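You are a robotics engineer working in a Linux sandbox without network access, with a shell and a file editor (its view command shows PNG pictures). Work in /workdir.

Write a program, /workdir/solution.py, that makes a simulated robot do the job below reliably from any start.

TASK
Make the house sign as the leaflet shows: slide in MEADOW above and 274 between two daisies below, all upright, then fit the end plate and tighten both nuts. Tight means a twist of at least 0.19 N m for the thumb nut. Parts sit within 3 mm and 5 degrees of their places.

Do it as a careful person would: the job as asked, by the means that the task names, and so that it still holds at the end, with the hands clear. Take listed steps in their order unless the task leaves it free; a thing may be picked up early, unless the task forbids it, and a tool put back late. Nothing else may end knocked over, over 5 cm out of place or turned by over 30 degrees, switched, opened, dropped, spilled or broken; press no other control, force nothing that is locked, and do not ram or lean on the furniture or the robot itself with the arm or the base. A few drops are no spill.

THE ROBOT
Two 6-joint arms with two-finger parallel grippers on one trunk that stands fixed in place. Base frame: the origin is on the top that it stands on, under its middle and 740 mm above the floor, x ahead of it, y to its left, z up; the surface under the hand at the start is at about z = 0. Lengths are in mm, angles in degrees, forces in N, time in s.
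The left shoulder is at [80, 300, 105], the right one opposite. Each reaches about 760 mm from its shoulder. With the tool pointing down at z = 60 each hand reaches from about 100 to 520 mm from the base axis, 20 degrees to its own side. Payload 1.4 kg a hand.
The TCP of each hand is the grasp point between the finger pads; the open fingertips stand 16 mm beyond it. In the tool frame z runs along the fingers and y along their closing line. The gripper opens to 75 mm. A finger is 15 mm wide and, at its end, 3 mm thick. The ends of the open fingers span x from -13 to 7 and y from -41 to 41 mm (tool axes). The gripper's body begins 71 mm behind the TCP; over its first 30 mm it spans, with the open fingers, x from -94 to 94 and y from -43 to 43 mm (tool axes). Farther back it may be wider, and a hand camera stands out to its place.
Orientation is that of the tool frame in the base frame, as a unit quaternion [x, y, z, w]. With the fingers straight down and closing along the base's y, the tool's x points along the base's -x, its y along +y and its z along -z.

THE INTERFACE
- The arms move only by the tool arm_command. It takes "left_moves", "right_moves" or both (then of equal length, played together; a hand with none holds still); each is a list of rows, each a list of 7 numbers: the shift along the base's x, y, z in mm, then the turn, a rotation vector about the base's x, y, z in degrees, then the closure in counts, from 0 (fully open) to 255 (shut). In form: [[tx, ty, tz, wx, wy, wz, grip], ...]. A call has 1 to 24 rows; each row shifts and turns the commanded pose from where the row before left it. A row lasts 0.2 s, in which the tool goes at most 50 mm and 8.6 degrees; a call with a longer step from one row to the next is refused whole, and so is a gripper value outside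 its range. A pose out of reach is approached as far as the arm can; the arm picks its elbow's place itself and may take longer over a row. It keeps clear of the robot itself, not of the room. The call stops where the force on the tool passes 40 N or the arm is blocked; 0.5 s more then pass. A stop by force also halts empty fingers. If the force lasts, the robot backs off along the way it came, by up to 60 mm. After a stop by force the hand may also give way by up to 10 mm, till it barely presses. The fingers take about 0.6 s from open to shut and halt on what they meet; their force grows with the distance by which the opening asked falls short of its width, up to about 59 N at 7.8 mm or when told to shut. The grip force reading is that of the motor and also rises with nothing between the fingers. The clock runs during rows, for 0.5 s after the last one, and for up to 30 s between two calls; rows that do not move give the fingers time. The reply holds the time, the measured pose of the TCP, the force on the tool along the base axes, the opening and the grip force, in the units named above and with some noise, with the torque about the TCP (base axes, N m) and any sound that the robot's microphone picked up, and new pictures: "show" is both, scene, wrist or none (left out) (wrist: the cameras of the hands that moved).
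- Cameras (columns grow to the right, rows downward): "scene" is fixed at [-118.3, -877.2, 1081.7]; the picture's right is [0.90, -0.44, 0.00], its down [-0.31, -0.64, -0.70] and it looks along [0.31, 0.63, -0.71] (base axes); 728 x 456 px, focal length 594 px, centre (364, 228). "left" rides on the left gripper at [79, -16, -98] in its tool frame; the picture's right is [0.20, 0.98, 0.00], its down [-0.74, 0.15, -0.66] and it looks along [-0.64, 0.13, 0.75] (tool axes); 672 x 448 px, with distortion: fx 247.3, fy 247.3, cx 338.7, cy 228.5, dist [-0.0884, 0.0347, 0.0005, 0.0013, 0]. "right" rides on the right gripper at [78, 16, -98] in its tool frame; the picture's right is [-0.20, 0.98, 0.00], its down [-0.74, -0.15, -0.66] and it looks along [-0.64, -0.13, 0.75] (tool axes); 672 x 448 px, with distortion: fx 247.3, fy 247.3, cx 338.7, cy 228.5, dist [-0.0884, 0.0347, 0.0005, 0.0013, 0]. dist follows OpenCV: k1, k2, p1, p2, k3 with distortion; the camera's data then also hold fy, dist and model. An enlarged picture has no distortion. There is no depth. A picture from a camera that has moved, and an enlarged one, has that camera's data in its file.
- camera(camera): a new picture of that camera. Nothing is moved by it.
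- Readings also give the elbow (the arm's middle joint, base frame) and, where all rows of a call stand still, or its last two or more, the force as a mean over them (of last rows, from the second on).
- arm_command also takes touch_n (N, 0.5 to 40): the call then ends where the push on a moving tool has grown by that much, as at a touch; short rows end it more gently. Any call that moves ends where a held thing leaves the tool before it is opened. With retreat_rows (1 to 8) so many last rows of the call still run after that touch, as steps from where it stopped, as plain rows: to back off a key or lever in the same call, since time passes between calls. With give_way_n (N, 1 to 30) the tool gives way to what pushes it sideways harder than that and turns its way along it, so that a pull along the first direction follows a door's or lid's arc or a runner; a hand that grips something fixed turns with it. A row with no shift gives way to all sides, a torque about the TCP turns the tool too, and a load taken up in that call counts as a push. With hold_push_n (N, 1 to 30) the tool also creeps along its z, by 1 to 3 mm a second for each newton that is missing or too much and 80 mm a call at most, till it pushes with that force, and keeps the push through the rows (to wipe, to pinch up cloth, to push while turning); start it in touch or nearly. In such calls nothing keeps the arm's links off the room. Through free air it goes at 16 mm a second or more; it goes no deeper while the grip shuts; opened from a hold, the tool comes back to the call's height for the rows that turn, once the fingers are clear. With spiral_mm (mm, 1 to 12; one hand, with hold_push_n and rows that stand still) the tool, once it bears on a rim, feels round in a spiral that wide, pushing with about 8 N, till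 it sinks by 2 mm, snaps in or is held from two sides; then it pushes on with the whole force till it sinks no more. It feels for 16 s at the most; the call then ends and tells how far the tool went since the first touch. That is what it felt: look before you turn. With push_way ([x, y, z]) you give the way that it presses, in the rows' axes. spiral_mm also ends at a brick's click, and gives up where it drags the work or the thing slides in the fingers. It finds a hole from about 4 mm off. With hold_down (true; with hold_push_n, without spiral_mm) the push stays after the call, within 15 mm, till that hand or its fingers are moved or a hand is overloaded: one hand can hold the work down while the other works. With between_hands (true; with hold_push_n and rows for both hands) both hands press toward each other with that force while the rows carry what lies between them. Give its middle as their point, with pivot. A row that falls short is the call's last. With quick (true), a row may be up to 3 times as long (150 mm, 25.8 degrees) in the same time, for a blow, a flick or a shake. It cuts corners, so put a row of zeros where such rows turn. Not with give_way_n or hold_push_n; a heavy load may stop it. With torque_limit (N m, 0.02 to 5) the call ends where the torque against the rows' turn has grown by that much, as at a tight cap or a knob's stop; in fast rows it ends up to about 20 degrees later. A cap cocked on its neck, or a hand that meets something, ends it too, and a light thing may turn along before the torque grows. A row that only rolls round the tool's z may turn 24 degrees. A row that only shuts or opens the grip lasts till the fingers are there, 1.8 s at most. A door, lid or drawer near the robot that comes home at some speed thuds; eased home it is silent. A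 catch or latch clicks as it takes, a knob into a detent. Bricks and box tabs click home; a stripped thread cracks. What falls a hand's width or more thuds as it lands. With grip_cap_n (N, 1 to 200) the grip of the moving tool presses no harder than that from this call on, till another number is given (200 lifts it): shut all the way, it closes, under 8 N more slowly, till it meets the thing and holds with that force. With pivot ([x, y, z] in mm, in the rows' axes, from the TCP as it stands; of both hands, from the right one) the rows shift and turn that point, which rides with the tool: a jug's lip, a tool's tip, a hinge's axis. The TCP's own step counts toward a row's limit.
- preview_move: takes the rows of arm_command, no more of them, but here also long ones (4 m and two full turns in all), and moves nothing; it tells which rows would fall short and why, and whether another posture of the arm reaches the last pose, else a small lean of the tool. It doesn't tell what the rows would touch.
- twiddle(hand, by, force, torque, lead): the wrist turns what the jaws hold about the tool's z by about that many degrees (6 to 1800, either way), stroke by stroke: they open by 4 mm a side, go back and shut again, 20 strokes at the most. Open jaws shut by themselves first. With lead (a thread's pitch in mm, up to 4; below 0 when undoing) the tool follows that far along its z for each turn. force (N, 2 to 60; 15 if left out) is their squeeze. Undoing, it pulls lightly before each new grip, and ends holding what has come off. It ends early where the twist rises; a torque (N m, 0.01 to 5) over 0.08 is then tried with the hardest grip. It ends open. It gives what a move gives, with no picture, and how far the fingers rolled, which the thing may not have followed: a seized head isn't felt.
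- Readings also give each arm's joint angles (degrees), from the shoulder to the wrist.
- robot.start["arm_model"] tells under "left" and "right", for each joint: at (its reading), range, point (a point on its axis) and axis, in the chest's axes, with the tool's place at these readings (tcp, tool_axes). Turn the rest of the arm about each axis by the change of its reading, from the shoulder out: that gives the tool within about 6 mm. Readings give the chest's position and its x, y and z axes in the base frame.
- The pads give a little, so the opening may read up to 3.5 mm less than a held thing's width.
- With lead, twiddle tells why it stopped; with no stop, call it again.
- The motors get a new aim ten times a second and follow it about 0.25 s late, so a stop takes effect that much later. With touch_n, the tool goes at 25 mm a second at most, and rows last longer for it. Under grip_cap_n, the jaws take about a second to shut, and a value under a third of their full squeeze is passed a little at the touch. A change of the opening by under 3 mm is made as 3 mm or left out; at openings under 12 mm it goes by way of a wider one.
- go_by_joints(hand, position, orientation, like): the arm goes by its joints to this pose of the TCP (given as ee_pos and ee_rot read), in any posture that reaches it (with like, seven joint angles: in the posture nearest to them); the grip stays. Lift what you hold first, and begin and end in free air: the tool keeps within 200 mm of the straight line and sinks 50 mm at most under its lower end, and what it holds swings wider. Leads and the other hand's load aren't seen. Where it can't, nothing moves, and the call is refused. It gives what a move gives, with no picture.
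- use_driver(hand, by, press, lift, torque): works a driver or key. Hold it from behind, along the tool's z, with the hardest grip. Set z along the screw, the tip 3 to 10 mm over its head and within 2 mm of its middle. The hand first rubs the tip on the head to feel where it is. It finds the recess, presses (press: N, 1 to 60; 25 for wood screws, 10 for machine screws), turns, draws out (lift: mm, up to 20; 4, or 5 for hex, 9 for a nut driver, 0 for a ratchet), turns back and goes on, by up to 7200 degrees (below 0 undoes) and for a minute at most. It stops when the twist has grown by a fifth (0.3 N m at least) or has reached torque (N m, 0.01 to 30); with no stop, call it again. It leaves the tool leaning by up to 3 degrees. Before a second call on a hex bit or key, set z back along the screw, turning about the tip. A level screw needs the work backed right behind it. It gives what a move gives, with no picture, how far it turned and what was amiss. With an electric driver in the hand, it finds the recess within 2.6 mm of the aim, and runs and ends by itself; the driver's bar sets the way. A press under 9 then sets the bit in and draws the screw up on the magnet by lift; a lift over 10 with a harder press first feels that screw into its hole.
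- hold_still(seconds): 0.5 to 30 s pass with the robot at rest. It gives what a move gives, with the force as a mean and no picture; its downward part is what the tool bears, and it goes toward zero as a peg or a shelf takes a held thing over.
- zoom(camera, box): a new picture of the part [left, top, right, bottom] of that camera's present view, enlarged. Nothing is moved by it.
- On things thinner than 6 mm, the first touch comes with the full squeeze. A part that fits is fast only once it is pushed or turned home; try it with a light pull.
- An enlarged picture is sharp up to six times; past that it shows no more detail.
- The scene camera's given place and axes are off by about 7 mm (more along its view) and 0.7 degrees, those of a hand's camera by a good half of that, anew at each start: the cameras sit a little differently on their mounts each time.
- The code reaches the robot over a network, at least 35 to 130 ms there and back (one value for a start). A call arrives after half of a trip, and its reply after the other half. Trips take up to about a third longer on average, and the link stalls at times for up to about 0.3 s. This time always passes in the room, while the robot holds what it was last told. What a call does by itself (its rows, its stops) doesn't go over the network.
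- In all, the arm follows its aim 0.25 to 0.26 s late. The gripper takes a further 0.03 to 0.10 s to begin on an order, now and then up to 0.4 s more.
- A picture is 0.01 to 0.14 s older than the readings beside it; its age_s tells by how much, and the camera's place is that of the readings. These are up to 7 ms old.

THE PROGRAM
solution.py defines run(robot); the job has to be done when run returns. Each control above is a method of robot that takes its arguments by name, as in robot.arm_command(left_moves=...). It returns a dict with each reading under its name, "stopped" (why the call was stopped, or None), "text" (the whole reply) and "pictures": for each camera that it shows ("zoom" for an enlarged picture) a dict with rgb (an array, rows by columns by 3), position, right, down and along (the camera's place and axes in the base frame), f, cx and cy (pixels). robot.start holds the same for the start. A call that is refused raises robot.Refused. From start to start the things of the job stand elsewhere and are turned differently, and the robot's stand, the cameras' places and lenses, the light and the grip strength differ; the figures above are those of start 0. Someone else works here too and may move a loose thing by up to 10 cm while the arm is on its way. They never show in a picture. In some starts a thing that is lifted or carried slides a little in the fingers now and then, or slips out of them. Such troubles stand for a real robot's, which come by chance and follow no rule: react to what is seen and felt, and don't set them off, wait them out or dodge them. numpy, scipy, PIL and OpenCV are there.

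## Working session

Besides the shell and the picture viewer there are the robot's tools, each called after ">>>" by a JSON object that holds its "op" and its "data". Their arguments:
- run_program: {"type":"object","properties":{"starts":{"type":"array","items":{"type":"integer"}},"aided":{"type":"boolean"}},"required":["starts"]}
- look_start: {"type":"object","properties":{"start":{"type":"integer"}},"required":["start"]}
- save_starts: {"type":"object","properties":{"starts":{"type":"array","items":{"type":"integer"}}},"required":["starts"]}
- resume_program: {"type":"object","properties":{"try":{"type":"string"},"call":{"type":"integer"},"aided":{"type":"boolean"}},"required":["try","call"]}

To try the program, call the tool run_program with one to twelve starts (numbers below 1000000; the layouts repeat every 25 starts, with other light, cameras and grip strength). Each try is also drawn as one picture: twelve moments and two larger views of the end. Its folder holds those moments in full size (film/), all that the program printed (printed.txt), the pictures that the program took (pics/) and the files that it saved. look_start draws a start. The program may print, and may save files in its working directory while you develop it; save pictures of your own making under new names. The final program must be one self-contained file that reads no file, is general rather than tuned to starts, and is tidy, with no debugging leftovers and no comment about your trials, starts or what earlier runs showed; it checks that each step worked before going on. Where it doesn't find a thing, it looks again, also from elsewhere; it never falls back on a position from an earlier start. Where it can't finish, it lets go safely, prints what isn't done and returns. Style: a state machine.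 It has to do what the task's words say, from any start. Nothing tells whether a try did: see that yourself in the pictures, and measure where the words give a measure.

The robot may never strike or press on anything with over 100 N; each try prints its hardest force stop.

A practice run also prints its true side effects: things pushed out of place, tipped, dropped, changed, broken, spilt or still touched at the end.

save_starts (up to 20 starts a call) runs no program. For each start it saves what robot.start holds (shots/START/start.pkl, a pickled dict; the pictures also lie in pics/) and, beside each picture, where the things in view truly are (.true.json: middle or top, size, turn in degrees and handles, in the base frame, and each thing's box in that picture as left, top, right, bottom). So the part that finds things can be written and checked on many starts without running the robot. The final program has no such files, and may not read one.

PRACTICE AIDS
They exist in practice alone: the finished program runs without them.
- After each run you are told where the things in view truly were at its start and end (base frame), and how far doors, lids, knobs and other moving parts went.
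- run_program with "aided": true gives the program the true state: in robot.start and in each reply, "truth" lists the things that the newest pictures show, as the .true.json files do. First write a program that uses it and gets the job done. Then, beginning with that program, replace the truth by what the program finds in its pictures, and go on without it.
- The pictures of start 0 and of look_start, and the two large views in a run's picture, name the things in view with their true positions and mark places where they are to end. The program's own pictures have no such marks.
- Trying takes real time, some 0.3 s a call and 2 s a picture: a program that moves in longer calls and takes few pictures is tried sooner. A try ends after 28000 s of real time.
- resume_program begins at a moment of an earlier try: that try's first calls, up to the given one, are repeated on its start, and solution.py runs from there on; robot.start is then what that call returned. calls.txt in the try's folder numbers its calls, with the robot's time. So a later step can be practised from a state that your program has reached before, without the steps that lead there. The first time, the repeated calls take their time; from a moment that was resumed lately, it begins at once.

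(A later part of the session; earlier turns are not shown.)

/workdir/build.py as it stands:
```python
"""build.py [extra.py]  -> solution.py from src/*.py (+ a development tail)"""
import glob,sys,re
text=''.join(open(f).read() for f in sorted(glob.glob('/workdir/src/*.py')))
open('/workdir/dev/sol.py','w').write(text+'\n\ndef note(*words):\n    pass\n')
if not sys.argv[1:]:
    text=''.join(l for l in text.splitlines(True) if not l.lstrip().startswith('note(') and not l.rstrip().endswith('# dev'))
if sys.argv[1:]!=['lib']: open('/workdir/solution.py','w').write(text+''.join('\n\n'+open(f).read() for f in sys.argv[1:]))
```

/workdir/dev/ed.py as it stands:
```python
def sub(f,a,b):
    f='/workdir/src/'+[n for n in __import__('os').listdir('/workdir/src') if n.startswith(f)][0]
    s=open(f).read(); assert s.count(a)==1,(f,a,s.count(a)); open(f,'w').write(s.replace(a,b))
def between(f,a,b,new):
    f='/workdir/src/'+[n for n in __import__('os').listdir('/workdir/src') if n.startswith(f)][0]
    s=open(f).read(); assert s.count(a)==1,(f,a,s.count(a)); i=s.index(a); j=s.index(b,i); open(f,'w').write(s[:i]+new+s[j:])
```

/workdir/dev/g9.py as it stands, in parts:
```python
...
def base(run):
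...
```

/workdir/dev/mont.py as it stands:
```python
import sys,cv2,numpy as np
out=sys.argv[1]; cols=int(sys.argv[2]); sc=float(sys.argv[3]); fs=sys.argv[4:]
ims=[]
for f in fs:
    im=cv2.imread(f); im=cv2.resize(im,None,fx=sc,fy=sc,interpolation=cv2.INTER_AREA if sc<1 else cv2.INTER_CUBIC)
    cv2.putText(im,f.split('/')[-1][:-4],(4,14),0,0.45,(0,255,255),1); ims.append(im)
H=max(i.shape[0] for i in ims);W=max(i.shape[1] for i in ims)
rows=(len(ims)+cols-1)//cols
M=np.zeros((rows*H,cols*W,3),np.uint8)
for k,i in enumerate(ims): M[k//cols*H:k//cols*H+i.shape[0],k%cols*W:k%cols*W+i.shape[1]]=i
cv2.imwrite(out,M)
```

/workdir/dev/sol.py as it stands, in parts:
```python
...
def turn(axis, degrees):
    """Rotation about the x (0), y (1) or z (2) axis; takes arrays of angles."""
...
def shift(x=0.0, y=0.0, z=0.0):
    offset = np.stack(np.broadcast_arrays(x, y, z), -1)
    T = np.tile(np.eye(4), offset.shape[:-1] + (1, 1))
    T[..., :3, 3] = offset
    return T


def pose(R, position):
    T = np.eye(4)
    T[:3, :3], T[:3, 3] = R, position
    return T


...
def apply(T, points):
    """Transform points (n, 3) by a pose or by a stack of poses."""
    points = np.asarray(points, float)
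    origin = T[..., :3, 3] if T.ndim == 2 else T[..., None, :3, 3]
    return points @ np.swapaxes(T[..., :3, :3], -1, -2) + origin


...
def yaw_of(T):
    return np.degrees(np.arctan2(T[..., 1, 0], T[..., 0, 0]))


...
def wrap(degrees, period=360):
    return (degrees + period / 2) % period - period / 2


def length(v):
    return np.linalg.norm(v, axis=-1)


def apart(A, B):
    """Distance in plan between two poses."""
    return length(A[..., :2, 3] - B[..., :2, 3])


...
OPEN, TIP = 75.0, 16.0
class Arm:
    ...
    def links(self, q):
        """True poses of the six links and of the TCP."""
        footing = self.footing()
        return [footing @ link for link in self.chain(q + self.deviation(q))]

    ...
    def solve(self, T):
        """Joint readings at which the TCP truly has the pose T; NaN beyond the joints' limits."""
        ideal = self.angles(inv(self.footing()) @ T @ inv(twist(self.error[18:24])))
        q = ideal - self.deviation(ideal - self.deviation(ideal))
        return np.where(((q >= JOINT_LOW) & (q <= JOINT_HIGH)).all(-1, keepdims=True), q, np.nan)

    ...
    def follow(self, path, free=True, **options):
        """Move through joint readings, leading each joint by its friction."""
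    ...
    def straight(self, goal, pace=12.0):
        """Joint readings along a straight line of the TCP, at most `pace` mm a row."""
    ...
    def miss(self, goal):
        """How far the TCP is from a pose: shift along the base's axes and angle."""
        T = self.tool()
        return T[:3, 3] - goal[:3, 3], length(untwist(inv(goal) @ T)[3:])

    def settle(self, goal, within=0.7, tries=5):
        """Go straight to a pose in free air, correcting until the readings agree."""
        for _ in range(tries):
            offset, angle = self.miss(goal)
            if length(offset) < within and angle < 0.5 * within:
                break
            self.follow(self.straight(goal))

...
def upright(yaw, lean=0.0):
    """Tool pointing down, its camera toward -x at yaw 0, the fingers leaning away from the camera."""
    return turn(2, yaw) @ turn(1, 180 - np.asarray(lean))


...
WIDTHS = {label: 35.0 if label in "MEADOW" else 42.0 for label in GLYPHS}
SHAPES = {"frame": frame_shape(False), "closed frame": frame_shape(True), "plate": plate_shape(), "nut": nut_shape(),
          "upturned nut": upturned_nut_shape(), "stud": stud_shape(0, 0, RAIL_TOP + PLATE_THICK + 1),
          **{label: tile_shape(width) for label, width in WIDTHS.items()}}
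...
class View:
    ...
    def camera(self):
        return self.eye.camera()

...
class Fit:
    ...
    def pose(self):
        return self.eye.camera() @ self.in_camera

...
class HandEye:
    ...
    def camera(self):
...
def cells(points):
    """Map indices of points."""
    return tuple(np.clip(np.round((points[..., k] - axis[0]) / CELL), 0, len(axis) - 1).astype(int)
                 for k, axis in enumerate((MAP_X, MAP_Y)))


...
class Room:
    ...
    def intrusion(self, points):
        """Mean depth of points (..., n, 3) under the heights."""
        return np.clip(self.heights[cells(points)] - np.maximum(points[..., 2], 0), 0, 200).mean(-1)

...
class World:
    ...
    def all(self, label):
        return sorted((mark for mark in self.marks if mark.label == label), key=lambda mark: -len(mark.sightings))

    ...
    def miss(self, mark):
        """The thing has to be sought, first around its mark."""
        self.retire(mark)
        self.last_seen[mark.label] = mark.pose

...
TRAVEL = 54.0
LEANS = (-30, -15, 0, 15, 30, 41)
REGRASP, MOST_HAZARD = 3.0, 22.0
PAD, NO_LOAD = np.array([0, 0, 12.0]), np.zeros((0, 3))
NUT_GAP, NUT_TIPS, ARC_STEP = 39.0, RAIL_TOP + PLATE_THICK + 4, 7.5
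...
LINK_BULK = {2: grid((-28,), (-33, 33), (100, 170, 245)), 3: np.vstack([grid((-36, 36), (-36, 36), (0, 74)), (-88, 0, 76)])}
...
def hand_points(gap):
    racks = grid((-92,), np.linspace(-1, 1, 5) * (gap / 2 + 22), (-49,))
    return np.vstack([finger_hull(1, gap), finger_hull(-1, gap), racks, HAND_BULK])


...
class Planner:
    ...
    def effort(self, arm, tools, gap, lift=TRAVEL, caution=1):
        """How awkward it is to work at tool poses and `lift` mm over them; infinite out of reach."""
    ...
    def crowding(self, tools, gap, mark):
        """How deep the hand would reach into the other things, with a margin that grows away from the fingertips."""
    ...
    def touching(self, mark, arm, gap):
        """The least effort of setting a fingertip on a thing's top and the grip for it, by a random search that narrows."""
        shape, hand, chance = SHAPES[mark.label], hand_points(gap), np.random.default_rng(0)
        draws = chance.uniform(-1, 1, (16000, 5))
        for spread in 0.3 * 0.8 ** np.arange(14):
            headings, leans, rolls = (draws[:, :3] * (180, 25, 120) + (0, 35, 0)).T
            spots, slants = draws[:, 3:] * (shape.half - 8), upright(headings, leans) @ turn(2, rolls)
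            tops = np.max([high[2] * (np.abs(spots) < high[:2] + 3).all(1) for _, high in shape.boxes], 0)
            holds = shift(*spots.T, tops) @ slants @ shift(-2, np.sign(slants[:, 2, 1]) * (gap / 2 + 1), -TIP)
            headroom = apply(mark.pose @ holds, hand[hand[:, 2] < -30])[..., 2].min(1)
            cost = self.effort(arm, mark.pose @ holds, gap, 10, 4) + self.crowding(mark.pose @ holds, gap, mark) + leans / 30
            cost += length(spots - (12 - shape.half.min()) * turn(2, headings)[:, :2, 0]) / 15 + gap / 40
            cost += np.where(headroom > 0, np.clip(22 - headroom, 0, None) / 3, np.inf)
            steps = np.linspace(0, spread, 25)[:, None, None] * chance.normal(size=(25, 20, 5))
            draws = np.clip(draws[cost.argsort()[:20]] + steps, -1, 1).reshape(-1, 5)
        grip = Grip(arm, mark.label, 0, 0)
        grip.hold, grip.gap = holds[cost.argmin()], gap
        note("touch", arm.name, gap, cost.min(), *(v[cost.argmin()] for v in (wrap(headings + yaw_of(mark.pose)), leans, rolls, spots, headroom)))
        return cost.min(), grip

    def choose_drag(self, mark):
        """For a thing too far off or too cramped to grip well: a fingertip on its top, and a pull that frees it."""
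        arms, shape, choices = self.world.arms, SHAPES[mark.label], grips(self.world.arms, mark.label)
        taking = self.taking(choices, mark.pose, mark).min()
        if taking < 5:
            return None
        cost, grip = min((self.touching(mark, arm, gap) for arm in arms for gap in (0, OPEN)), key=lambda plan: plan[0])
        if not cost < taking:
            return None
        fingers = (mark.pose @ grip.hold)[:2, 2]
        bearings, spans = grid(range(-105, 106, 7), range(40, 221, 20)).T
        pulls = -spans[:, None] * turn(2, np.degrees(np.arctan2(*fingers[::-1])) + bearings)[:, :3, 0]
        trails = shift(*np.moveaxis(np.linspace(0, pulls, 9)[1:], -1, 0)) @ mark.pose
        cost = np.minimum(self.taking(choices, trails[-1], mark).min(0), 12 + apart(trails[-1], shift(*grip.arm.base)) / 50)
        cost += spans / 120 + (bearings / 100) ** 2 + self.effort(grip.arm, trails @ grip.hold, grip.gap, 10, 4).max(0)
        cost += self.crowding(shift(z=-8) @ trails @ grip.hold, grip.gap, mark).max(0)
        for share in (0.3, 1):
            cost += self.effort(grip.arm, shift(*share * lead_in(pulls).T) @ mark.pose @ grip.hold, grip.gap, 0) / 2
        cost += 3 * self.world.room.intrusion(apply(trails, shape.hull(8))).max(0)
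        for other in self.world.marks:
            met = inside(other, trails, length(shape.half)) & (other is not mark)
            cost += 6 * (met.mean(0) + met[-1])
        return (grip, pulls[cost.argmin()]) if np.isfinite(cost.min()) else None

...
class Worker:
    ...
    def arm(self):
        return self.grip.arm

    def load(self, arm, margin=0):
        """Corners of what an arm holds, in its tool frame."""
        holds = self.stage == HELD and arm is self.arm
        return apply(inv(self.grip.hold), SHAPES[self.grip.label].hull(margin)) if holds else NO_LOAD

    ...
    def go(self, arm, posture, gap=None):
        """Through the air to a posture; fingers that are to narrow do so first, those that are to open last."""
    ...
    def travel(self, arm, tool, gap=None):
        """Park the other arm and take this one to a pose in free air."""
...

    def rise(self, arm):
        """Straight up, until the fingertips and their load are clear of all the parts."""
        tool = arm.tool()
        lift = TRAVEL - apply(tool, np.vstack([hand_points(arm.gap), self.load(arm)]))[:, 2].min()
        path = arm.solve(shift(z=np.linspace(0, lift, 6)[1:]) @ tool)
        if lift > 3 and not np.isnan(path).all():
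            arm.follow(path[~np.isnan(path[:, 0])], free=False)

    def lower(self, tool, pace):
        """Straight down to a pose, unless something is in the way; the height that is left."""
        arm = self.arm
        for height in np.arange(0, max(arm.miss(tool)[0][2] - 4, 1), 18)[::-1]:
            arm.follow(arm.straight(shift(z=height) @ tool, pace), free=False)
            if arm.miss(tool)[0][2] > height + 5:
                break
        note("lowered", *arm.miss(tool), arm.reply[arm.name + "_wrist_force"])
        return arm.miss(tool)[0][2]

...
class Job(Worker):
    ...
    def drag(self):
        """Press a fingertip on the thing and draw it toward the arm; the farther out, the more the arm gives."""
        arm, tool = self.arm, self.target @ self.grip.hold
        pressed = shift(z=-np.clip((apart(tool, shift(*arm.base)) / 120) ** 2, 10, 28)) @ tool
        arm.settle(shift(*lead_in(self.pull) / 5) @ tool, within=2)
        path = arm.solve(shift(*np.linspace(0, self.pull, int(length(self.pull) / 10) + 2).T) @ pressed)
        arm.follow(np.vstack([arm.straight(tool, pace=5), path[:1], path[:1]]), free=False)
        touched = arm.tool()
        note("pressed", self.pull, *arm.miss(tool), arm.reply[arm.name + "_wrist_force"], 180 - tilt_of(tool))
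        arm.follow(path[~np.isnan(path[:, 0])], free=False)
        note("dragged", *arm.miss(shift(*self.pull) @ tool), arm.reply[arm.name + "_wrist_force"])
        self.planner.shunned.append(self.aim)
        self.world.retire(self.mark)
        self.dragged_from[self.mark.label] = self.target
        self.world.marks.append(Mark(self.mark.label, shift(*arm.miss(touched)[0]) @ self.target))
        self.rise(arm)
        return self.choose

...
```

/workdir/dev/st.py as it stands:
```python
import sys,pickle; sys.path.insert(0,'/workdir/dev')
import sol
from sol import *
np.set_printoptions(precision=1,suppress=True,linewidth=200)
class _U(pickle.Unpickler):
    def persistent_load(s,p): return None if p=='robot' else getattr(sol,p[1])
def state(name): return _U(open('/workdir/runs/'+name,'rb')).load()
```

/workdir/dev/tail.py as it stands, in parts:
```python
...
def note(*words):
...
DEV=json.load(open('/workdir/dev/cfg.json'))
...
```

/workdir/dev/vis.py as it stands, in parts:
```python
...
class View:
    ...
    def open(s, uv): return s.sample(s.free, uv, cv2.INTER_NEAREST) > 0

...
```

```bash
cd /workdir
cat > dev/x52.py <<'E'
def experiment(job):
    W=job.world; arm=W.arms[0]; R=job.robot
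    def where():
        r=R.camera(camera='scene'); t=[t for t in r['truth'] if t['name']=='letter e tile']
        if not t: t=[t for t in R.camera(camera='left')['truth'] if t['name']=='letter e tile']
        return np.array(t[0]['centre'][:2],float) if t else None
    def tool_at(p,heading,lean,roll,gap):
        s=upright(heading,lean)@turn(2,roll)
        return shift(*p,8)@s@shift(-2,np.sign(s[2,1])*(gap/2+1),-TIP)
    def drag(p,lean,roll,gap,press,pull):
        h=np.degrees(np.arctan2(*(p-arm.base[:2])[::-1])); out=turn(2,h)[:3,0]
        tool=tool_at(p,h,lean,roll,gap)
        job.travel(arm,shift(z=45)@tool,gap)
        arm.settle(shift(z=10)@tool,within=2,tries=2)
        path=arm.solve(shift(*np.linspace(0,-pull*out,int(abs(pull)/10)+2).T)@shift(z=-press)@tool)
        arm.follow(np.vstack([arm.straight(tool,pace=5),path[:1],path[:1]]),free=False)
        a=arm.miss(tool); ta=arm.tool()[:3,3]
        arm.follow(path,free=False)
        b=arm.miss(shift(*-pull*out)@tool); went=(ta-arm.tool()[:3,3])@out
        job.rise(arm)
        return out,a,b,went
    p=home=where()
    for gap,lean,roll,press in DEV['trials']:
        try:
            out,a,b,went=drag(p,lean,roll,gap,press,30)
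            n=where()
            if n is None: job.go(arm,job.planner.parks[arm]); n=where()
            note('TRIAL',gap,lean,roll,press,'moved',float((p-n)@out[:2]),'finger',float(went),'pressed out',float(a[0]@out),'z',float(a[0][2]),a[1],'end',float(b[0]@out),float(b[0][2]),b[1],'elbow',float(arm.q[2]))
            p=n
            back=(home-p)@out[:2]
            if back>35:
                drag(p,25,roll if abs(roll)>80 else 90,0,10,-back); job.go(arm,job.planner.parks[arm]); p=where()
        except (Setback,R.Refused) as e:
            note('TRIAL',gap,lean,roll,press,'fail',e); job.rise(arm)
E
python - <<'E'
import json
tr=[(g,l,r,p) for r in (90,-100) for g in (0,75) for l in (38,46,55) for p in (10,28)]+[(20,l,90,p) for l in (46,55) for p in (10,28)]+[(0,l,55,p) for l in (46,52) for p in (10,28)]
json.dump({'state':'050_start212/state_44.pkl','trials':tr},open('/workdir/dev/cfg.json','w'))
E
python build.py dev/tail.py dev/x52.py
```

```text
(no output)
```

>>> {"op": "resume_program", "data": {"try": "050_start212", "call": 44, "aided": true}}

```text
start 212: the program ran to its end; ended at 426 s after 247 calls; force stops 0; side effects: none; picture: runs/051_start212/film.png
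truly, at the start (base frame, mm): slate sign frame middle [401.0, 136.0, 19.0], turned 84.0 degrees; letter m tile middle [213.0, 79.0, 4.0], turned 95.0 degrees; letter e tile middle [632.0, 69.0, 4.0], turned -33.0 degrees; letter a tile middle [633.0, -87.0, 4.0], turned 91.0 degrees; letter d tile middle [352.0, -97.0, 4.0], turned 130.0 degrees; letter o tile middle [742.0, 140.0, 4.0], turned -119.0 degrees; letter w tile middle [128.0, -47.0, 4.0], turned 152.0 degrees; daisy tile middle [757.0, 14.0, 4.0], turned -79.0 degrees; number two tile middle [79.0, 110.0, 4.0], turned 56.0 degrees; number seven tile middle [722.0, -302.0, 4.0], turned 116.0 degrees; number four tile middle [138.0, -210.0, 4.0], turned 65.0 degrees; daisy tile middle [218.0, -20.0, 4.0], turned 147.0 degrees; end plate middle [390.0, -192.0, 10.0], turned -89.0 degrees; thumb nut middle [543.0, -172.0, 7.0], turned -128.0 degrees; thumb nut middle [263.0, -190.0, 7.0], turned 142.0 degrees; leaflet middle [433.0, -350.0, 133.0], turned 180.0 degrees
truly, at the end (base frame, mm): slate sign frame middle [400.0, 136.0, 19.0], turned 84.0 degrees; letter m tile middle [213.0, 79.0, 4.0], turned 95.0 degrees; letter e tile middle [611.0, 84.0, 4.0], turned -40.0 degrees; letter a tile middle [633.0, -87.0, 4.0], turned 91.0 degrees; letter d tile middle [352.0, -97.0, 4.0], turned 130.0 degrees; letter o tile middle [742.0, 140.0, 4.0], turned -119.0 degrees; letter w tile middle [128.0, -47.0, 4.0], turned 152.0 degrees; daisy tile middle [757.0, 14.0, 4.0], turned -79.0 degrees; number two tile middle [79.0, 110.0, 4.0], turned 56.0 degrees; number seven tile middle [722.0, -302.0, 4.0], turned 116.0 degrees; number four tile middle [138.0, -210.0, 4.0], turned 65.0 degrees; end plate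 middle [390.0, -192.0, 10.0], turned -89.0 degrees; thumb nut middle [543.0, -172.0, 7.0], turned -128.0 degrees; thumb nut middle [263.0, -190.0, 7.0], turned 142.0 degrees; leaflet middle [433.0, -350.0, 133.0], turned 180.0 degrees; number five tile middle [730.0, -69.0, 4.0], turned 176.0 degrees
```

```bash
cd /workdir; grep TRIAL runs/051_start212/log.txt
```

```text
TRIAL 0 38 90 10 moved 18.76 finger 23.91 pressed out 5.80 z 4.60 1.95 end 11.89 4.77 3.52 elbow 82.79
TRIAL 0 38 90 28 moved 6.13 finger 20.19 pressed out 13.57 z 2.60 4.52 end 23.37 2.45 6.79 elbow 90.01
TRIAL 0 46 90 10 moved 3.53 finger 27.64 pressed out 6.30 z 4.05 1.92 end 8.66 4.23 2.89 elbow 102.39
TRIAL 0 46 90 28 moved 4.46 finger 26.46 pressed out 14.96 z 2.14 5.18 end 18.50 2.56 6.24 elbow 104.36
TRIAL 0 55 90 10 moved 6.68 finger 23.71 pressed out 5.64 z 3.74 2.10 end 11.93 9.40 4.27 elbow 113.94
TRIAL 0 55 90 28 moved 3.52 finger 26.30 pressed out 11.52 z 2.70 4.80 end 15.23 2.94 5.91 elbow 104.45
TRIAL 75 38 90 10 moved 14.65 finger 24.77 pressed out 5.49 z 6.71 2.08 end 10.72 7.46 3.46 elbow 67.44
TRIAL 75 38 90 28 moved 4.60 finger 21.75 pressed out 12.88 z 6.03 4.74 end 21.13 6.87 7.06 elbow 75.34
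TRIAL 75 46 90 10 moved 5.74 finger 26.07 pressed out 4.89 z 5.83 2.03 end 8.83 6.33 3.27 elbow 89.32
TRIAL 75 46 90 28 moved 16.86 finger 22.97 pressed out 11.61 z 5.07 4.67 end 18.64 6.04 6.46 elbow 91.40
TRIAL 75 55 90 10 moved 18.96 finger 26.47 pressed out 4.65 z 5.42 2.01 end 8.18 6.18 3.17 elbow 94.97
TRIAL 75 55 90 28 moved 11.70 finger 25.90 pressed out 11.49 z 4.50 4.50 end 15.59 5.29 6.43 elbow 101.84
TRIAL 0 38 -100 10 moved 18.02 finger 24.45 pressed out 5.55 z 4.59 2.04 end 11.10 4.72 3.11 elbow 94.65
TRIAL 0 38 -100 28 moved 8.42 finger 23.28 pressed out 13.11 z 3.29 4.34 end 19.83 3.22 6.22 elbow 85.48
TRIAL 0 46 -100 10 moved 2.23 finger 26.89 pressed out 5.83 z 4.52 2.13 end 8.94 4.00 2.77 elbow 98.57
TRIAL 0 46 -100 28 moved 0.00 finger 24.75 pressed out 12.43 z 2.87 4.54 end 17.68 3.05 5.92 elbow 100.09
TRIAL 0 55 -100 10 moved 14.86 finger 27.02 pressed out 4.80 z 4.46 1.88 end 7.78 4.74 2.79 elbow 109.14
TRIAL 0 55 -100 28 moved 3.16 finger 26.17 pressed out 11.77 z 2.61 4.91 end 15.60 2.72 6.07 elbow 113.29
TRIAL 75 38 -100 10 moved 18.24 finger 26.19 pressed out 7.00 z 6.86 2.41 end 10.81 7.16 3.58 elbow 81.30
TRIAL 75 38 -100 28 moved 4.29 finger 23.23 pressed out 13.48 z 6.53 4.96 end 20.25 7.36 6.93 elbow 71.19
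TRIAL 75 46 -100 10 moved 7.24 finger 27.19 pressed out 6.11 z 6.28 2.29 end 8.92 6.86 3.01 elbow 84.91
TRIAL 75 46 -100 28 moved 16.35 finger 24.18 pressed out 12.32 z 5.81 4.91 end 18.14 6.41 6.33 elbow 88.52
TRIAL 75 55 -100 10 moved 19.68 finger 26.73 pressed out 4.86 z 5.59 2.24 end 8.13 6.08 3.30 elbow 105.46
TRIAL 75 55 -100 28 moved 11.89 finger 24.92 pressed out 10.41 z 5.27 4.71 end 15.49 5.74 6.18 elbow 97.12
TRIAL 20 46 90 10 moved 5.76 finger 26.68 pressed out 5.55 z 5.86 2.38 end 8.87 5.56 3.12 elbow 93.81
TRIAL 20 46 90 28 moved 19.13 finger 25.82 pressed out 13.64 z 4.03 4.86 end 17.82 4.17 6.45 elbow 96.78
TRIAL 20 55 90 10 moved 22.28 finger 27.45 pressed out 5.23 z 4.95 2.11 end 7.78 5.01 2.91 elbow 111.38
TRIAL 20 55 90 28 moved 13.93 finger 25.49 pressed out 11.08 z 3.60 4.57 end 15.58 4.22 6.01 elbow 101.61
TRIAL 0 46 55 10 moved -0.93 finger 28.60 pressed out 6.83 z 5.79 2.25 end 8.23 2.32 2.36 elbow 88.77
TRIAL 0 46 55 28 moved 3.52 finger 25.59 pressed out 15.03 z 4.20 4.99 end 19.45 4.16 6.31 elbow 90.50
TRIAL 0 52 55 10 moved 5.39 finger 26.80 pressed out 6.17 z 5.52 2.22 end 9.37 5.74 2.83 elbow 97.77
TRIAL 0 52 55 28 moved 6.68 finger 26.15 pressed out 15.11 z 4.15 5.04 end 18.96 4.26 6.15 elbow 99.92
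```

```bash
cd /workdir; sed -i 's/drag(p,lean,roll,gap,press,30)/drag(p,lean,roll,gap,press,42)/; s/if back>35:/if back>20:/; s/0,10,-back)/0,8,-back+4)/' dev/x52.py
python - <<'E'
import json
tr=[(20,l,90,15) for l in (25,32,36,39,41,43,45,47,49,51,54,58)]+[(0,l,90,15) for l in (39,41,43,45)]+[(g,l,90,15) for g in (6,12) for l in (40,52)]+[(20,l,r,15) for r in (50,70,-112) for l in (34,40,44,48,52,56)]
json.dump({'state':'050_start212/state_44.pkl','trials':tr},open('/workdir/dev/cfg.json','w'))
E
python build.py dev/tail.py dev/x52.py
```

```text
(no output)
```

>>> {"op": "resume_program", "data": {"try": "050_start212", "call": 44, "aided": true}}

```text
start 212: the program ran to its end; ended at 769 s after 434 calls; force stops 0; side effects: none; picture: runs/052_start212/film.png
truly, at the start (base frame, mm): slate sign frame middle [401.0, 136.0, 19.0], turned 84.0 degrees; letter m tile middle [213.0, 79.0, 4.0], turned 95.0 degrees; letter e tile middle [632.0, 69.0, 4.0], turned -33.0 degrees; letter a tile middle [633.0, -87.0, 4.0], turned 91.0 degrees; letter d tile middle [352.0, -97.0, 4.0], turned 130.0 degrees; letter o tile middle [742.0, 140.0, 4.0], turned -119.0 degrees; letter w tile middle [128.0, -47.0, 4.0], turned 152.0 degrees; daisy tile middle [757.0, 14.0, 4.0], turned -79.0 degrees; number two tile middle [79.0, 110.0, 4.0], turned 56.0 degrees; number seven tile middle [722.0, -302.0, 4.0], turned 116.0 degrees; number four tile middle [138.0, -210.0, 4.0], turned 65.0 degrees; daisy tile middle [218.0, -20.0, 4.0], turned 147.0 degrees; end plate middle [390.0, -192.0, 10.0], turned -89.0 degrees; thumb nut middle [543.0, -172.0, 7.0], turned -128.0 degrees; thumb nut middle [263.0, -190.0, 7.0], turned 142.0 degrees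; leaflet middle [433.0, -350.0, 133.0], turned 180.0 degrees
truly, at the end (base frame, mm): slate sign frame middle [401.0, 136.0, 19.0], turned 84.0 degrees; letter m tile middle [213.0, 79.0, 4.0], turned 95.0 degrees; letter e tile middle [646.0, 91.0, 4.0], turned -29.0 degrees; letter a tile middle [633.0, -87.0, 4.0], turned 91.0 degrees; letter d tile middle [352.0, -97.0, 4.0], turned 130.0 degrees; letter o tile middle [742.0, 140.0, 4.0], turned -119.0 degrees; letter w tile middle [128.0, -47.0, 4.0], turned 152.0 degrees; daisy tile middle [757.0, 14.0, 4.0], turned -79.0 degrees; number two tile middle [79.0, 110.0, 4.0], turned 56.0 degrees; number seven tile middle [722.0, -302.0, 4.0], turned 116.0 degrees; number four tile middle [138.0, -210.0, 4.0], turned 65.0 degrees; daisy tile middle [218.0, -20.0, 4.0], turned 147.0 degrees; end plate middle [390.0, -192.0, 10.0], turned -89.0 degrees; thumb nut middle [543.0, -172.0, 7.0], turned -128.0 degrees; thumb nut middle [263.0, -190.0, 7.0], turned 142.0 degrees; leaflet middle [433.0, -350.0, 133.0], turned 180.0 degrees
```

```bash
cd /workdir; grep TRIAL runs/052_start212/log.txt | awk '{ if ($6=="moved") printf "%s %s %s %s  moved %s expect %.1f  deficit %.1f flex %s/%s elbow %s\n",$2,$3,$4,$5,$7,$9-$12,$9-$12-$7,$15,$19,$21; else print}'
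```

```text
TRIAL 20 25 90 15 fail a pose is beyond the left arm's reach
20 32 90 15  moved 23.22 expect 25.8  deficit 2.6 flex 3.04/4.40 elbow 72.28
20 36 90 15  moved 23.77 expect 25.6  deficit 1.8 flex 2.98/4.83 elbow 79.91
20 39 90 15  moved 26.36 expect 27.5  deficit 1.1 flex 2.65/4.14 elbow 84.28
20 41 90 15  moved 26.93 expect 28.0  deficit 1.0 flex 2.62/3.97 elbow 87.80
20 43 90 15  moved 0.93 expect 30.9  deficit 30.0 flex 2.77/3.09 elbow 91.01
20 45 90 15  moved 6.68 expect 32.8  deficit 26.1 flex 2.68/2.74 elbow 94.01
20 47 90 15  moved 5.75 expect 32.7  deficit 26.9 flex 2.87/2.94 elbow 99.03
20 49 90 15  moved 35.26 expect 30.9  deficit -4.4 flex 2.86/3.72 elbow 103.72
20 51 90 15  moved 32.31 expect 29.6  deficit -2.7 flex 2.82/4.33 elbow 102.11
20 54 90 15  moved 30.08 expect 30.9  deficit 0.8 flex 3.18/4.04 elbow 105.64
20 58 90 15  moved 31.02 expect 31.1  deficit 0.1 flex 2.80/3.83 elbow 109.58
0 39 90 15  moved 28.79 expect 29.1  deficit 0.3 flex 2.63/4.23 elbow 89.90
0 41 90 15  moved 28.21 expect 28.7  deficit 0.4 flex 2.55/3.94 elbow 92.08
0 43 90 15  moved 0.00 expect 33.2  deficit 33.2 flex 2.75/2.73 elbow 93.68
0 45 90 15  moved 2.57 expect 32.7  deficit 30.1 flex 2.69/2.92 elbow 96.78
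6 40 90 15  moved 26.33 expect 27.8  deficit 1.4 flex 2.66/4.32 elbow 89.81
6 52 90 15  moved 31.01 expect 31.1  deficit 0.1 flex 2.73/3.85 elbow 105.00
12 40 90 15  moved 26.57 expect 28.1  deficit 1.5 flex 2.59/4.15 elbow 88.46
12 52 90 15  moved 31.70 expect 30.3  deficit -1.4 flex 2.67/4.05 elbow 104.34
20 34 50 15  moved 20.59 expect 24.0  deficit 3.4 flex 3.24/4.77 elbow 64.08
20 40 50 15  moved 22.81 expect 26.0  deficit 3.2 flex 3.09/4.86 elbow 78.24
20 44 50 15  moved -3.16 expect 30.8  deficit 34.0 flex 3.04/3.35 elbow 84.60
20 48 50 15  moved 2.22 expect 30.5  deficit 28.3 flex 2.96/3.14 elbow 89.68
20 52 50 15  moved 5.38 expect 31.5  deficit 26.1 flex 2.93/3.00 elbow 95.57
20 56 50 15  moved 30.74 expect 26.4  deficit -4.3 flex 3.05/4.76 elbow 101.62
20 34 70 15  moved 20.31 expect 28.3  deficit 8.0 flex 4.15/4.54 elbow 70.98
20 40 70 15  moved 24.39 expect 27.3  deficit 2.9 flex 3.11/4.22 elbow 88.68
20 44 70 15  moved 9.81 expect 30.6  deficit 20.8 flex 2.92/3.92 elbow 88.82
20 48 70 15  moved 34.82 expect 29.3  deficit -5.5 flex 2.98/4.05 elbow 96.93
20 52 70 15  moved 32.89 expect 29.3  deficit -3.6 flex 2.90/4.28 elbow 100.10
20 56 70 15  moved 29.73 expect 30.2  deficit 0.4 flex 2.97/4.25 elbow 105.19
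20 34 -112 15  moved 24.65 expect 27.2  deficit 2.6 flex 3.08/4.45 elbow 84.91
20 40 -112 15  moved 25.59 expect 27.8  deficit 2.2 flex 3.26/4.47 elbow 93.19
20 44 -112 15  moved 8.21 expect 32.7  deficit 24.5 flex 2.96/3.14 elbow 98.05
20 48 -112 15  moved 35.39 expect 30.0  deficit -5.4 flex 3.25/4.05 elbow 105.71
20 52 -112 15  moved 35.11 expect 31.0  deficit -4.1 flex 3.34/4.40 elbow 107.62
20 56 -112 15  moved -5.99 expect 30.4  deficit 36.4 flex 2.70/4.61 elbow 111.11
```

```bash
cd /workdir
python - <<'E'
import sys; sys.path.insert(0,'/workdir/dev')
from ed import *
sub('i','''        pressed = shift(z=-np.clip((apart(tool, shift(*arm.base)) / 120) ** 2, 10, 28)) @ tool''','''        pressed = shift(z=-np.clip(apart(tool, shift(*arm.base)) / 40, 10, 15)) @ tool''')
sub('g','''            cost += np.where(headroom > 0, np.clip(22 - headroom, 0, None) / 3, np.inf)
''','''            cost += np.where(headroom > 0, np.clip(22 - headroom, 0, None) / 3, np.inf)
            sideways = np.degrees(np.arctan(np.abs(slants[:, 2, 1] / slants[:, 2, 2])))
            cost += 6 * np.clip(np.minimum(leans - SLICK_LEANS[0], SLICK_LEANS[1] - sideways), 0, 4)
''')
sub('g','''for gap in (0, OPEN)), key''','''for gap in (14, OPEN)), key''')
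sub('g','''REGRASP, MOST_HAZARD = 3.0, 22.0
''','''SLICK_LEANS = (38, 51)  # between these, a fingertip bears on its smooth edge
REGRASP, MOST_HAZARD = 3.0, 22.0
''')
between('h','''    def rise(self, arm):''','''    def lower(self''','''    def rise(self, arm):
        """Up, until the fingertips and their load are clear of all the parts; a stretched arm draws in as it goes."""
        tool, shares = arm.tool(), np.linspace(0, 1, 6)[1:, None]
        lift = TRAVEL - apply(tool, np.vstack([hand_points(arm.gap), self.load(arm)]))[:, 2].min()
        inward = -np.clip((50 - arm.q[2]) / 30, 0, 0.5) * turn(2, arm.q[0])[:3, 0]
        path = arm.solve(shift(*(lift * shares * (Z + shares * inward)).T) @ tool)
        if lift > 3 and not np.isnan(path).all():
            arm.follow(path[~np.isnan(path[:, 0])], free=False)

''')
E
grep -n "def rise" -A12 src/h_work.py; echo '{}' > dev/cfg.json; python build.py dev/tail.py
cat > /tmp/a2.py <<'E'
import sys; sys.path.insert(0,'/workdir/dev')
from st import *
import sol
sol.note=lambda *a: print('   ',*[np.round(x,1) if not isinstance(x,str) else x for x in a]) if a[2]!=np.inf else None
for name in sys.argv[1:]:
    job=state(name); W=job.world; print(name)
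    for m in W.marks:
        if m.label in WIDTHS and m.label!='5' and min(apart(m.pose,shift(*a.base)) for a in W.arms)>560:
            print(' ',m.label,m.pose[:2,3]); r=job.planner.choose_drag(m)
            if r: print('    ->',r[0].arm.name,r[0].gap,r[1])
E
cd dev; ls ../runs/050_start*/state_4?.pkl; python /tmp/a2.py 050_start212/state_44.pkl 050_start112/state_45.pkl 2>&1 | grep -v " inf "
```

```text
77:    def rise(self, arm):
78-        """Up, until the fingertips and their load are clear of all the parts; a stretched arm draws in as it goes."""
79-        tool, shares = arm.tool(), np.linspace(0, 1, 6)[1:, None]
80-        lift = TRAVEL - apply(tool, np.vstack([hand_points(arm.gap), self.load(arm)]))[:, 2].min()
81-        inward = -np.clip((50 - arm.q[2]) / 30, 0, 0.5) * turn(2, arm.q[0])[:3, 0]
82-        path = arm.solve(shift(*(lift * shares * (Z + shares * inward)).T) @ tool)
83-        if lift > 3 and not np.isnan(path).all():
84-            arm.follow(path[~np.isnan(path[:, 0])], free=False)
85-
86-    def lower(self, tool, pace):
87-        """Straight down to a pose, unless something is in the way; the height that is left."""
88-        arm = self.arm
89-        for height in np.arange(0, max(arm.miss(tool)[0][2] - 4, 1), 18)[::-1]:
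../runs/050_start112/state_45.pkl
../runs/050_start137/state_44.pkl
../runs/050_start187/state_45.pkl
../runs/050_start212/state_44.pkl
../runs/050_start237/state_45.pkl
050_start212/state_44.pkl
  E [635.5  68.7]
  A [636.9 -88.7]
  O [746.1 139.6]
    touch left 14 2.2 -25.7 51.5 -80.1 [ 0.3 -5.5] 27.4
    touch left 75.0 3.7 -7.0 51.2 -84.0 [ 2.1 -5.1] 27.9
    -> left 14 [-58.8  12.1  -0. ]
  daisy [762.2  13.2]
    touch left 14 2.6 -34.1 57.5 89.6 [-7.  -7.6] 22.1
    touch left 75.0 5.5 -6.9 58.5 -90.0 [-12.7 -19.5] 21.0
    -> left 14 [-103.   147.6   -0. ]
  7 [ 725.9 -306.1]
    touch right 75.0 35.8 1.4 45.8 -116.5 [ 11.9 -12.4] 9.8
    -> right 75.0 [-76.2 140.7  -0. ]
050_start112/state_45.pkl
  E [637.7  70.6]
  A [637.7 -87.9]
  O [746.4 139.9]
    touch left 14 2.2 -25.3 51.3 -82.2 [ 0.3 -5.5] 27.7
    touch left 75.0 3.8 -7.8 51.1 -86.6 [ 1.9 -5.2] 28.2
    -> left 14 [-132.9   44.    -0. ]
  daisy [761.4  12.2]
    touch left 14 2.6 -14.9 57.4 -89.7 [-5.1 -9.5] 22.1
    touch left 75.0 5.5 -6.9 58.5 -90.0 [-12.3 -19.5] 21.0
    -> left 14 [-120.2  184.2   -0. ]
  7 [ 727.5 -305.3]
    touch right 75.0 38.8 0.9 47.2 -118.7 [ 12.7 -19.4] 5.5
    -> right 75.0 [-74.8 141.5  -0. ]
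```

```bash
cd /workdir/dev; cat > /tmp/a3.py <<'E'
import sys; sys.path.insert(0,'/workdir/dev')
from st import *
job=state(sys.argv[1]); W=job.world; self=job.planner; mark=W.all('7')[0]; arm=W.arms[1]
for gap in (75,):
  for lo,hi in ((20,34),(34,38),(38,42),(42,45),(45,48),(48,50),(50,52),(52,55),(55,60)):
    shape, hand, chance = SHAPES[mark.label], hand_points(gap), np.random.default_rng(0)
    draws = chance.uniform(-1, 1, (16000, 5))
    for spread in 0.3 * 0.8 ** np.arange(14):
        headings, leans, rolls = (draws[:, :3] * (60, (hi-lo)/2, 120) + (-yaw_of(mark.pose), (hi+lo)/2, 0)).T
        spots, slants = draws[:, 3:] * (shape.half - 8), upright(headings, leans) @ turn(2, rolls)
        holds = shift(*spots.T, 8) @ slants @ shift(-2, np.sign(slants[:, 2, 1]) * (gap / 2 + 1), -TIP)
        headroom = apply(mark.pose @ holds, hand[hand[:, 2] < -30])[..., 2].min(1)
        eff=self.effort(arm, mark.pose @ holds, gap, 10, 4)
        cost = eff + self.crowding(mark.pose @ holds, gap, mark) + leans / 30
        cost += length(spots - (12 - shape.half.min()) * turn(2, headings)[:, :2, 0]) / 15 + gap / 40
        cost += np.where(headroom > 0, np.clip(22 - headroom, 0, None) / 3, np.inf)
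        steps = np.linspace(0, spread, 25)[:, None, None] * chance.normal(size=(25, 20, 5))
        draws = np.clip(draws[cost.argsort()[:20]] + steps, -1, 1).reshape(-1, 5)
    i=cost.argmin(); q=arm.solve(mark.pose@holds[i]); links=arm.links(q)
    if np.isnan(q).any(): print(lo,hi,'none'); continue
    H=apply(links[-1],hand); limbs=[apply(links[k], bulk) for k, bulk in LINK_BULK.items()]; P=np.concatenate([H,*limbs]); d=W.room.boards[cells(P)]-P[:,2]
    print(lo,hi,'cost %.1f eff %.1f'%(cost[i],eff[i]),np.array([wrap(headings[i]+yaw_of(mark.pose)),leans[i],rolls[i]]),spots[i],'head %.0f'%headroom[i],'side %.1f'%np.degrees(np.arctan(abs(slants[i,2,1]/slants[i,2,2]))),q,'coll %.0f'%d.max(),P[d.argmax()],hand[d.argmax()] if d.argmax()<len(hand) else 'limb','intr %.1f'%W.room.intrusion(H))
E
python /tmp/a3.py 050_start212/state_44.pkl; python /tmp/a3.py 050_start112/state_45.pkl;  python /tmp/a3.py 050_start137/state_44.pkl
```

```text
20 34 none
34 38 none
38 42 cost 12.3 eff 5.2 [   2.3   42.  -119.5] [12.9 -1.7] head 13 side 38.1 [   5.9   67.1   38.5   36.8    1.1 -114. ] coll 9 [ 636.3 -302.5  100.7] [   6.   43. -110.] intr 1.3
42 45 cost 11.5 eff 3.1 [   1.6   44.8 -116.9] [ 13.  -10.4] head 11 side 41.6 [   6.3   67.8   38.6   33.2    2.1 -110.7] coll 3 [ 639.3 -297.5   96.1] [   6.   43. -110.] intr 0.9
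45 48 cost 11.5 eff 3.0 [   1.7   45.  -116.9] [ 13.  -10.8] head 11 side 41.8 [   6.3   67.7   39.    32.8    2.  -110.7] coll 3 [ 639.4 -297.5   95.9] [   6.   43. -110.] intr 0.9
48 50 cost 11.6 eff 3.2 [   3.6   48.1 -109.7] [ 12.2 -19.4] head 13 side 46.3 [   6.    68.2   38.9   29.1    0.5 -105.3] coll 9 [ 642.8 -297.3   90.4] [   6.   43. -110.] intr 1.0
50 52 cost 14.1 eff 1.6 [  -5.8   50.  -118.9] [ 10.3 -19.5] head 1 side 46.2 [   8.1   69.6   38.9   26.6    9.4 -107. ] coll 2 [ 652.5 -322.5  118.3] [  55.   32. -118.] intr 0.4
52 55 cost 14.6 eff 4.7 [-12.4  54.9  41.2] [ 13.  -15.8] head 8 side 43.1 [ 3.2 68.9 35.3 25.8 11.7 53.4] coll 3 [ 643.9 -302.5  106.3] [ -44.  -43. -110.] intr 1.3
55 60 cost 13.7 eff 1.6 [-15.6  57.   39.1] [ 12.  -15.8] head 2 side 44.2 [ 4.1 67.  40.5 20.9 15.4 53.2] coll 4 [ 652.9 -332.4  136.7] [ -94.  -43. -110.] intr 0.8
20 34 none
34 38 none
38 42 none
42 45 cost 15.6 eff 6.4 [   2.6   44.5 -119.5] [ 13.  -11.5] head 9 side 40.5 [   6.5   67.8   37.8   34.3    1.7 -114. ] coll 13 [ 642.6 -297.5   97. ] [   6.   43. -110.] intr 1.3
45 48 cost 14.6 eff 3.9 [   1.6   47.3 -117.8] [ 13.  -19.5] head 6 side 43.8 [   7.    68.3   38.4   30.3    2.9 -111.4] coll 7 [ 645.2 -292.4   92.3] [   6.   43. -110.] intr 1.1
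48 50 cost 15.6 eff 3.8 [  -3.3   48.3 -120. ] [ 13.  -18.8] head 3 side 44.2 [   8.1   69.4   37.1   30.     7.4 -109.6] coll 9 [ 657.6 -322.5  121.5] [  55.   32. -118.] intr 0.5
50 52 cost 28.0 eff 15.3 [  -2.7   50.1 -119.6] [  6.  -19.3] head 0 side 46.2 [   7.4   67.7   41.8   25.1    6.7 -110.2] coll 33 [ 657.7 -329.4  118.7] [  55.   32. -118.] intr 1.0
52 55 cost 23.0 eff 12.5 [-12.8  55.   39.2] [ 13. -14.] head 6 side 42.1 [ 3.6 68.5 35.  26.4 12.2 51.6] coll 24 [ 657.5 -286.3   33.1] [ 10.  -64.5 -60. ] intr 1.8
55 60 cost 18.8 eff 5.9 [-14.2  57.5  38.2] [ 10.8 -19.5] head 0 side 44.2 [ 4.2 68.  37.8 21.8 14.2 51.1] coll 15 [ 659.1 -332.5  136.9] [ -94.  -43. -110.] intr 1.7
20 34 none
34 38 none
38 42 cost 11.3 eff 4.5 [   1.2   42.  -119. ] [13.   1.7] head 14 side 38.2 [   5.9   66.1   39.1   36.6    1.9 -112.5] coll 9 [ 636.3 -301.7  100.3] [   6.   43. -110.] intr 1.1
42 45 cost 10.1 eff 3.1 [  -0.4   44.3 -114.5] [12.4 -3.2] head 14 side 41.6 [   6.3   67.4   37.3   34.9    3.4 -106.8] coll 3 [ 636.9 -297.4   96.4] [   6.   43. -110.] intr 0.9
45 48 cost 9.4 eff 2.4 [   0.6   45.3 -112.5] [12.8 -5.9] head 14 side 43.1 [   6.2   66.8   38.9   32.8    2.7 -105.6] coll 4 [ 637.5 -297.4   94.7] [   6.   43. -110.] intr 0.8
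48 50 cost 9.8 eff 3.4 [   3.2   48.2 -104.9] [ 13.  -14.1] head 18 side 47.2 [   5.7   66.8   39.6   29.     0.7 -100.3] coll 9 [ 640.5 -297.4   89.5] [   6.   43. -110.] intr 1.2
50 52 cost 10.5 eff 4.2 [   3.7   50.2 -101.4] [ 11.8 -19.2] head 19 side 49.7 [  5.5  66.8  40.4  26.1   0.2 -97.3] coll 13 [ 642.6 -297.1   85.8] [   6.   43. -110.] intr 1.2
52 55 cost 11.7 eff 3.2 [-14.4  54.9  44.5] [ 13.  -11.3] head 11 side 45.0 [ 3.1 66.9 37.7 25.3 13.3 57.7] coll 5 [ 641.5 -301.5  104.8] [ -44.  -43. -110.] intr 1.2
55 60 cost 11.5 eff 2.9 [-13.2  56.1  47.2] [ 12.9 -15.5] head 12 side 47.5 [ 2.9 66.  40.3 22.2 12.3 59.2] coll 8 [ 642.5 -302.3  101.7] [ -44.  -43. -110.] intr 1.3
```

```bash
cd /workdir/dev; ls ../runs/050_start137/film; grep -n "touch right 75\|pressed\|dragged\|SETBACK\|^grip\|^at" ../runs/050_start137/log.txt | tail -42 | cut -c1-130; python mont.py /tmp/m1.png 2 1.0 ../runs/050_start137/film/0[5-9]*.png ../runs/050_start137/film/11*.png
```

```text
00_0s.png
01_42s.png
02_113s.png
03_144s.png
04_205s.png
05_284s.png
06_397s.png
07_547s.png
08_758s.png
09_891s.png
10_1044s.png
11_1214s.png
357:at [-2.6  1.   0.9  0.   0.  -0.5]
359:pressed [-74.3 185.7  -0. ] [9.1 2.7 2.6] 3.99 [1.1, 1.2, 2.6] 46.77
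360:dragged [ 13.3 -26.1  -6.2] 5.63 [-3.5, -5.8, 3.6]
362:grip right 42.00 41 7.40 [ 660.9 -149.9    0. ]
365:SETBACK the 7 tile is not seen where it was
370:grip left 55.00 -30 inf [ 731.  -306.8    0. ]
374:touch right 75.00 10.68 -0.26 48.15 -108.64 [  9.8 -12.4] 14.17
376:SETBACK the right arm stopped: stopped in row 22 (right hand): the arm was blocked; the commanded pose is now the measured one
379:grip left 55.00 -30 inf [ 731.  -306.8    0. ]
383:touch right 75.00 12.37 -2.26 50.56 -109.95 [  3.3 -19.4] 9.27
386:at [-4.8 -5.9  0.6  0.   0.  -1.1]
388:SETBACK a pose is beyond the right arm's reach
391:grip left 55.00 -30 inf [ 738.6 -308.4    0. ]
395:touch right 75.00 11.60 -3.01 54.23 -102.91 [  3.4 -17.8] 12.35
396:SETBACK the 7 tile is out of reach
402:grip left 55.00 -30 inf [ 735.3 -308.3    0. ]
406:touch right 75.00 12.11 -4.01 53.57 -105.64 [  1.5 -18.5] 9.94
407:SETBACK the 7 tile is out of reach
413:grip left 55.00 -30 inf [ 728.5 -305.5    0. ]
417:touch right 75.00 13.76 3.58 45.35 -120.00 [ 13.  -16.9] 7.30
420:at [-6.5 -6.2 -0.2  0.   0.   0.8]
422:SETBACK the right arm stopped: stopped in row 4 (right hand): the arm was blocked (upper arm on something outside); the comman
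425:grip left 55.00 -30 inf [ 737.2 -308.3    0. ]
429:touch right 75.00 12.71 0.64 52.77 -105.72 [ -0.2 -19.5] 10.96
431:SETBACK the right arm stopped: stopped in row 4 (right hand): the arm was blocked (upper arm on something outside); the comman
434:grip left 55.00 -30 inf [ 737.2 -308.3    0. ]
438:touch right 75.00 15.69 4.80 46.65 -117.93 [  5.6 -11.2] 7.11
441:at [-3.5 -9.7 16.2  0.   0.  -0. ]
443:SETBACK a pose is beyond the right arm's reach
446:grip left 55.00 -30 inf [ 737.5 -308.5    0. ]
450:touch right 75.00 13.08 -17.55 56.32 38.88 [10.6 -2.1] 3.09
453:at [-2.6  0.5 -0.1  0.   0.  -0.1]
455:SETBACK the right arm stopped: stopped in row 5 (right hand): the arm was blocked (upper arm on something outside); the comman
458:grip left 55.00 -30 inf [ 738.  -308.9    0. ]
462:touch right 75.00 13.32 -1.43 54.71 -100.18 [ -5.1 -19.4] 15.12
463:SETBACK the 7 tile is out of reach
469:grip left 55.00 -30 inf [ 729.8 -308.3    0. ]
473:touch right 75.00 15.88 -20.03 58.43 40.82 [  0.4 -13.9] 0.62
476:SETBACK the 7 tile is not seen where it was
480:SETBACK the right arm stopped: stopped in row 7 (right hand): the arm was blocked (upper arm on something outside); the comman
494:SETBACK the right arm stopped: stopped in row 13 (right hand): the force on the tool passed its limit at 44 N (the readings ar
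728:SETBACK the right arm stopped: stopped in row 4 (right hand): the force on the tool passed its limit at 40 N (the readings are
```

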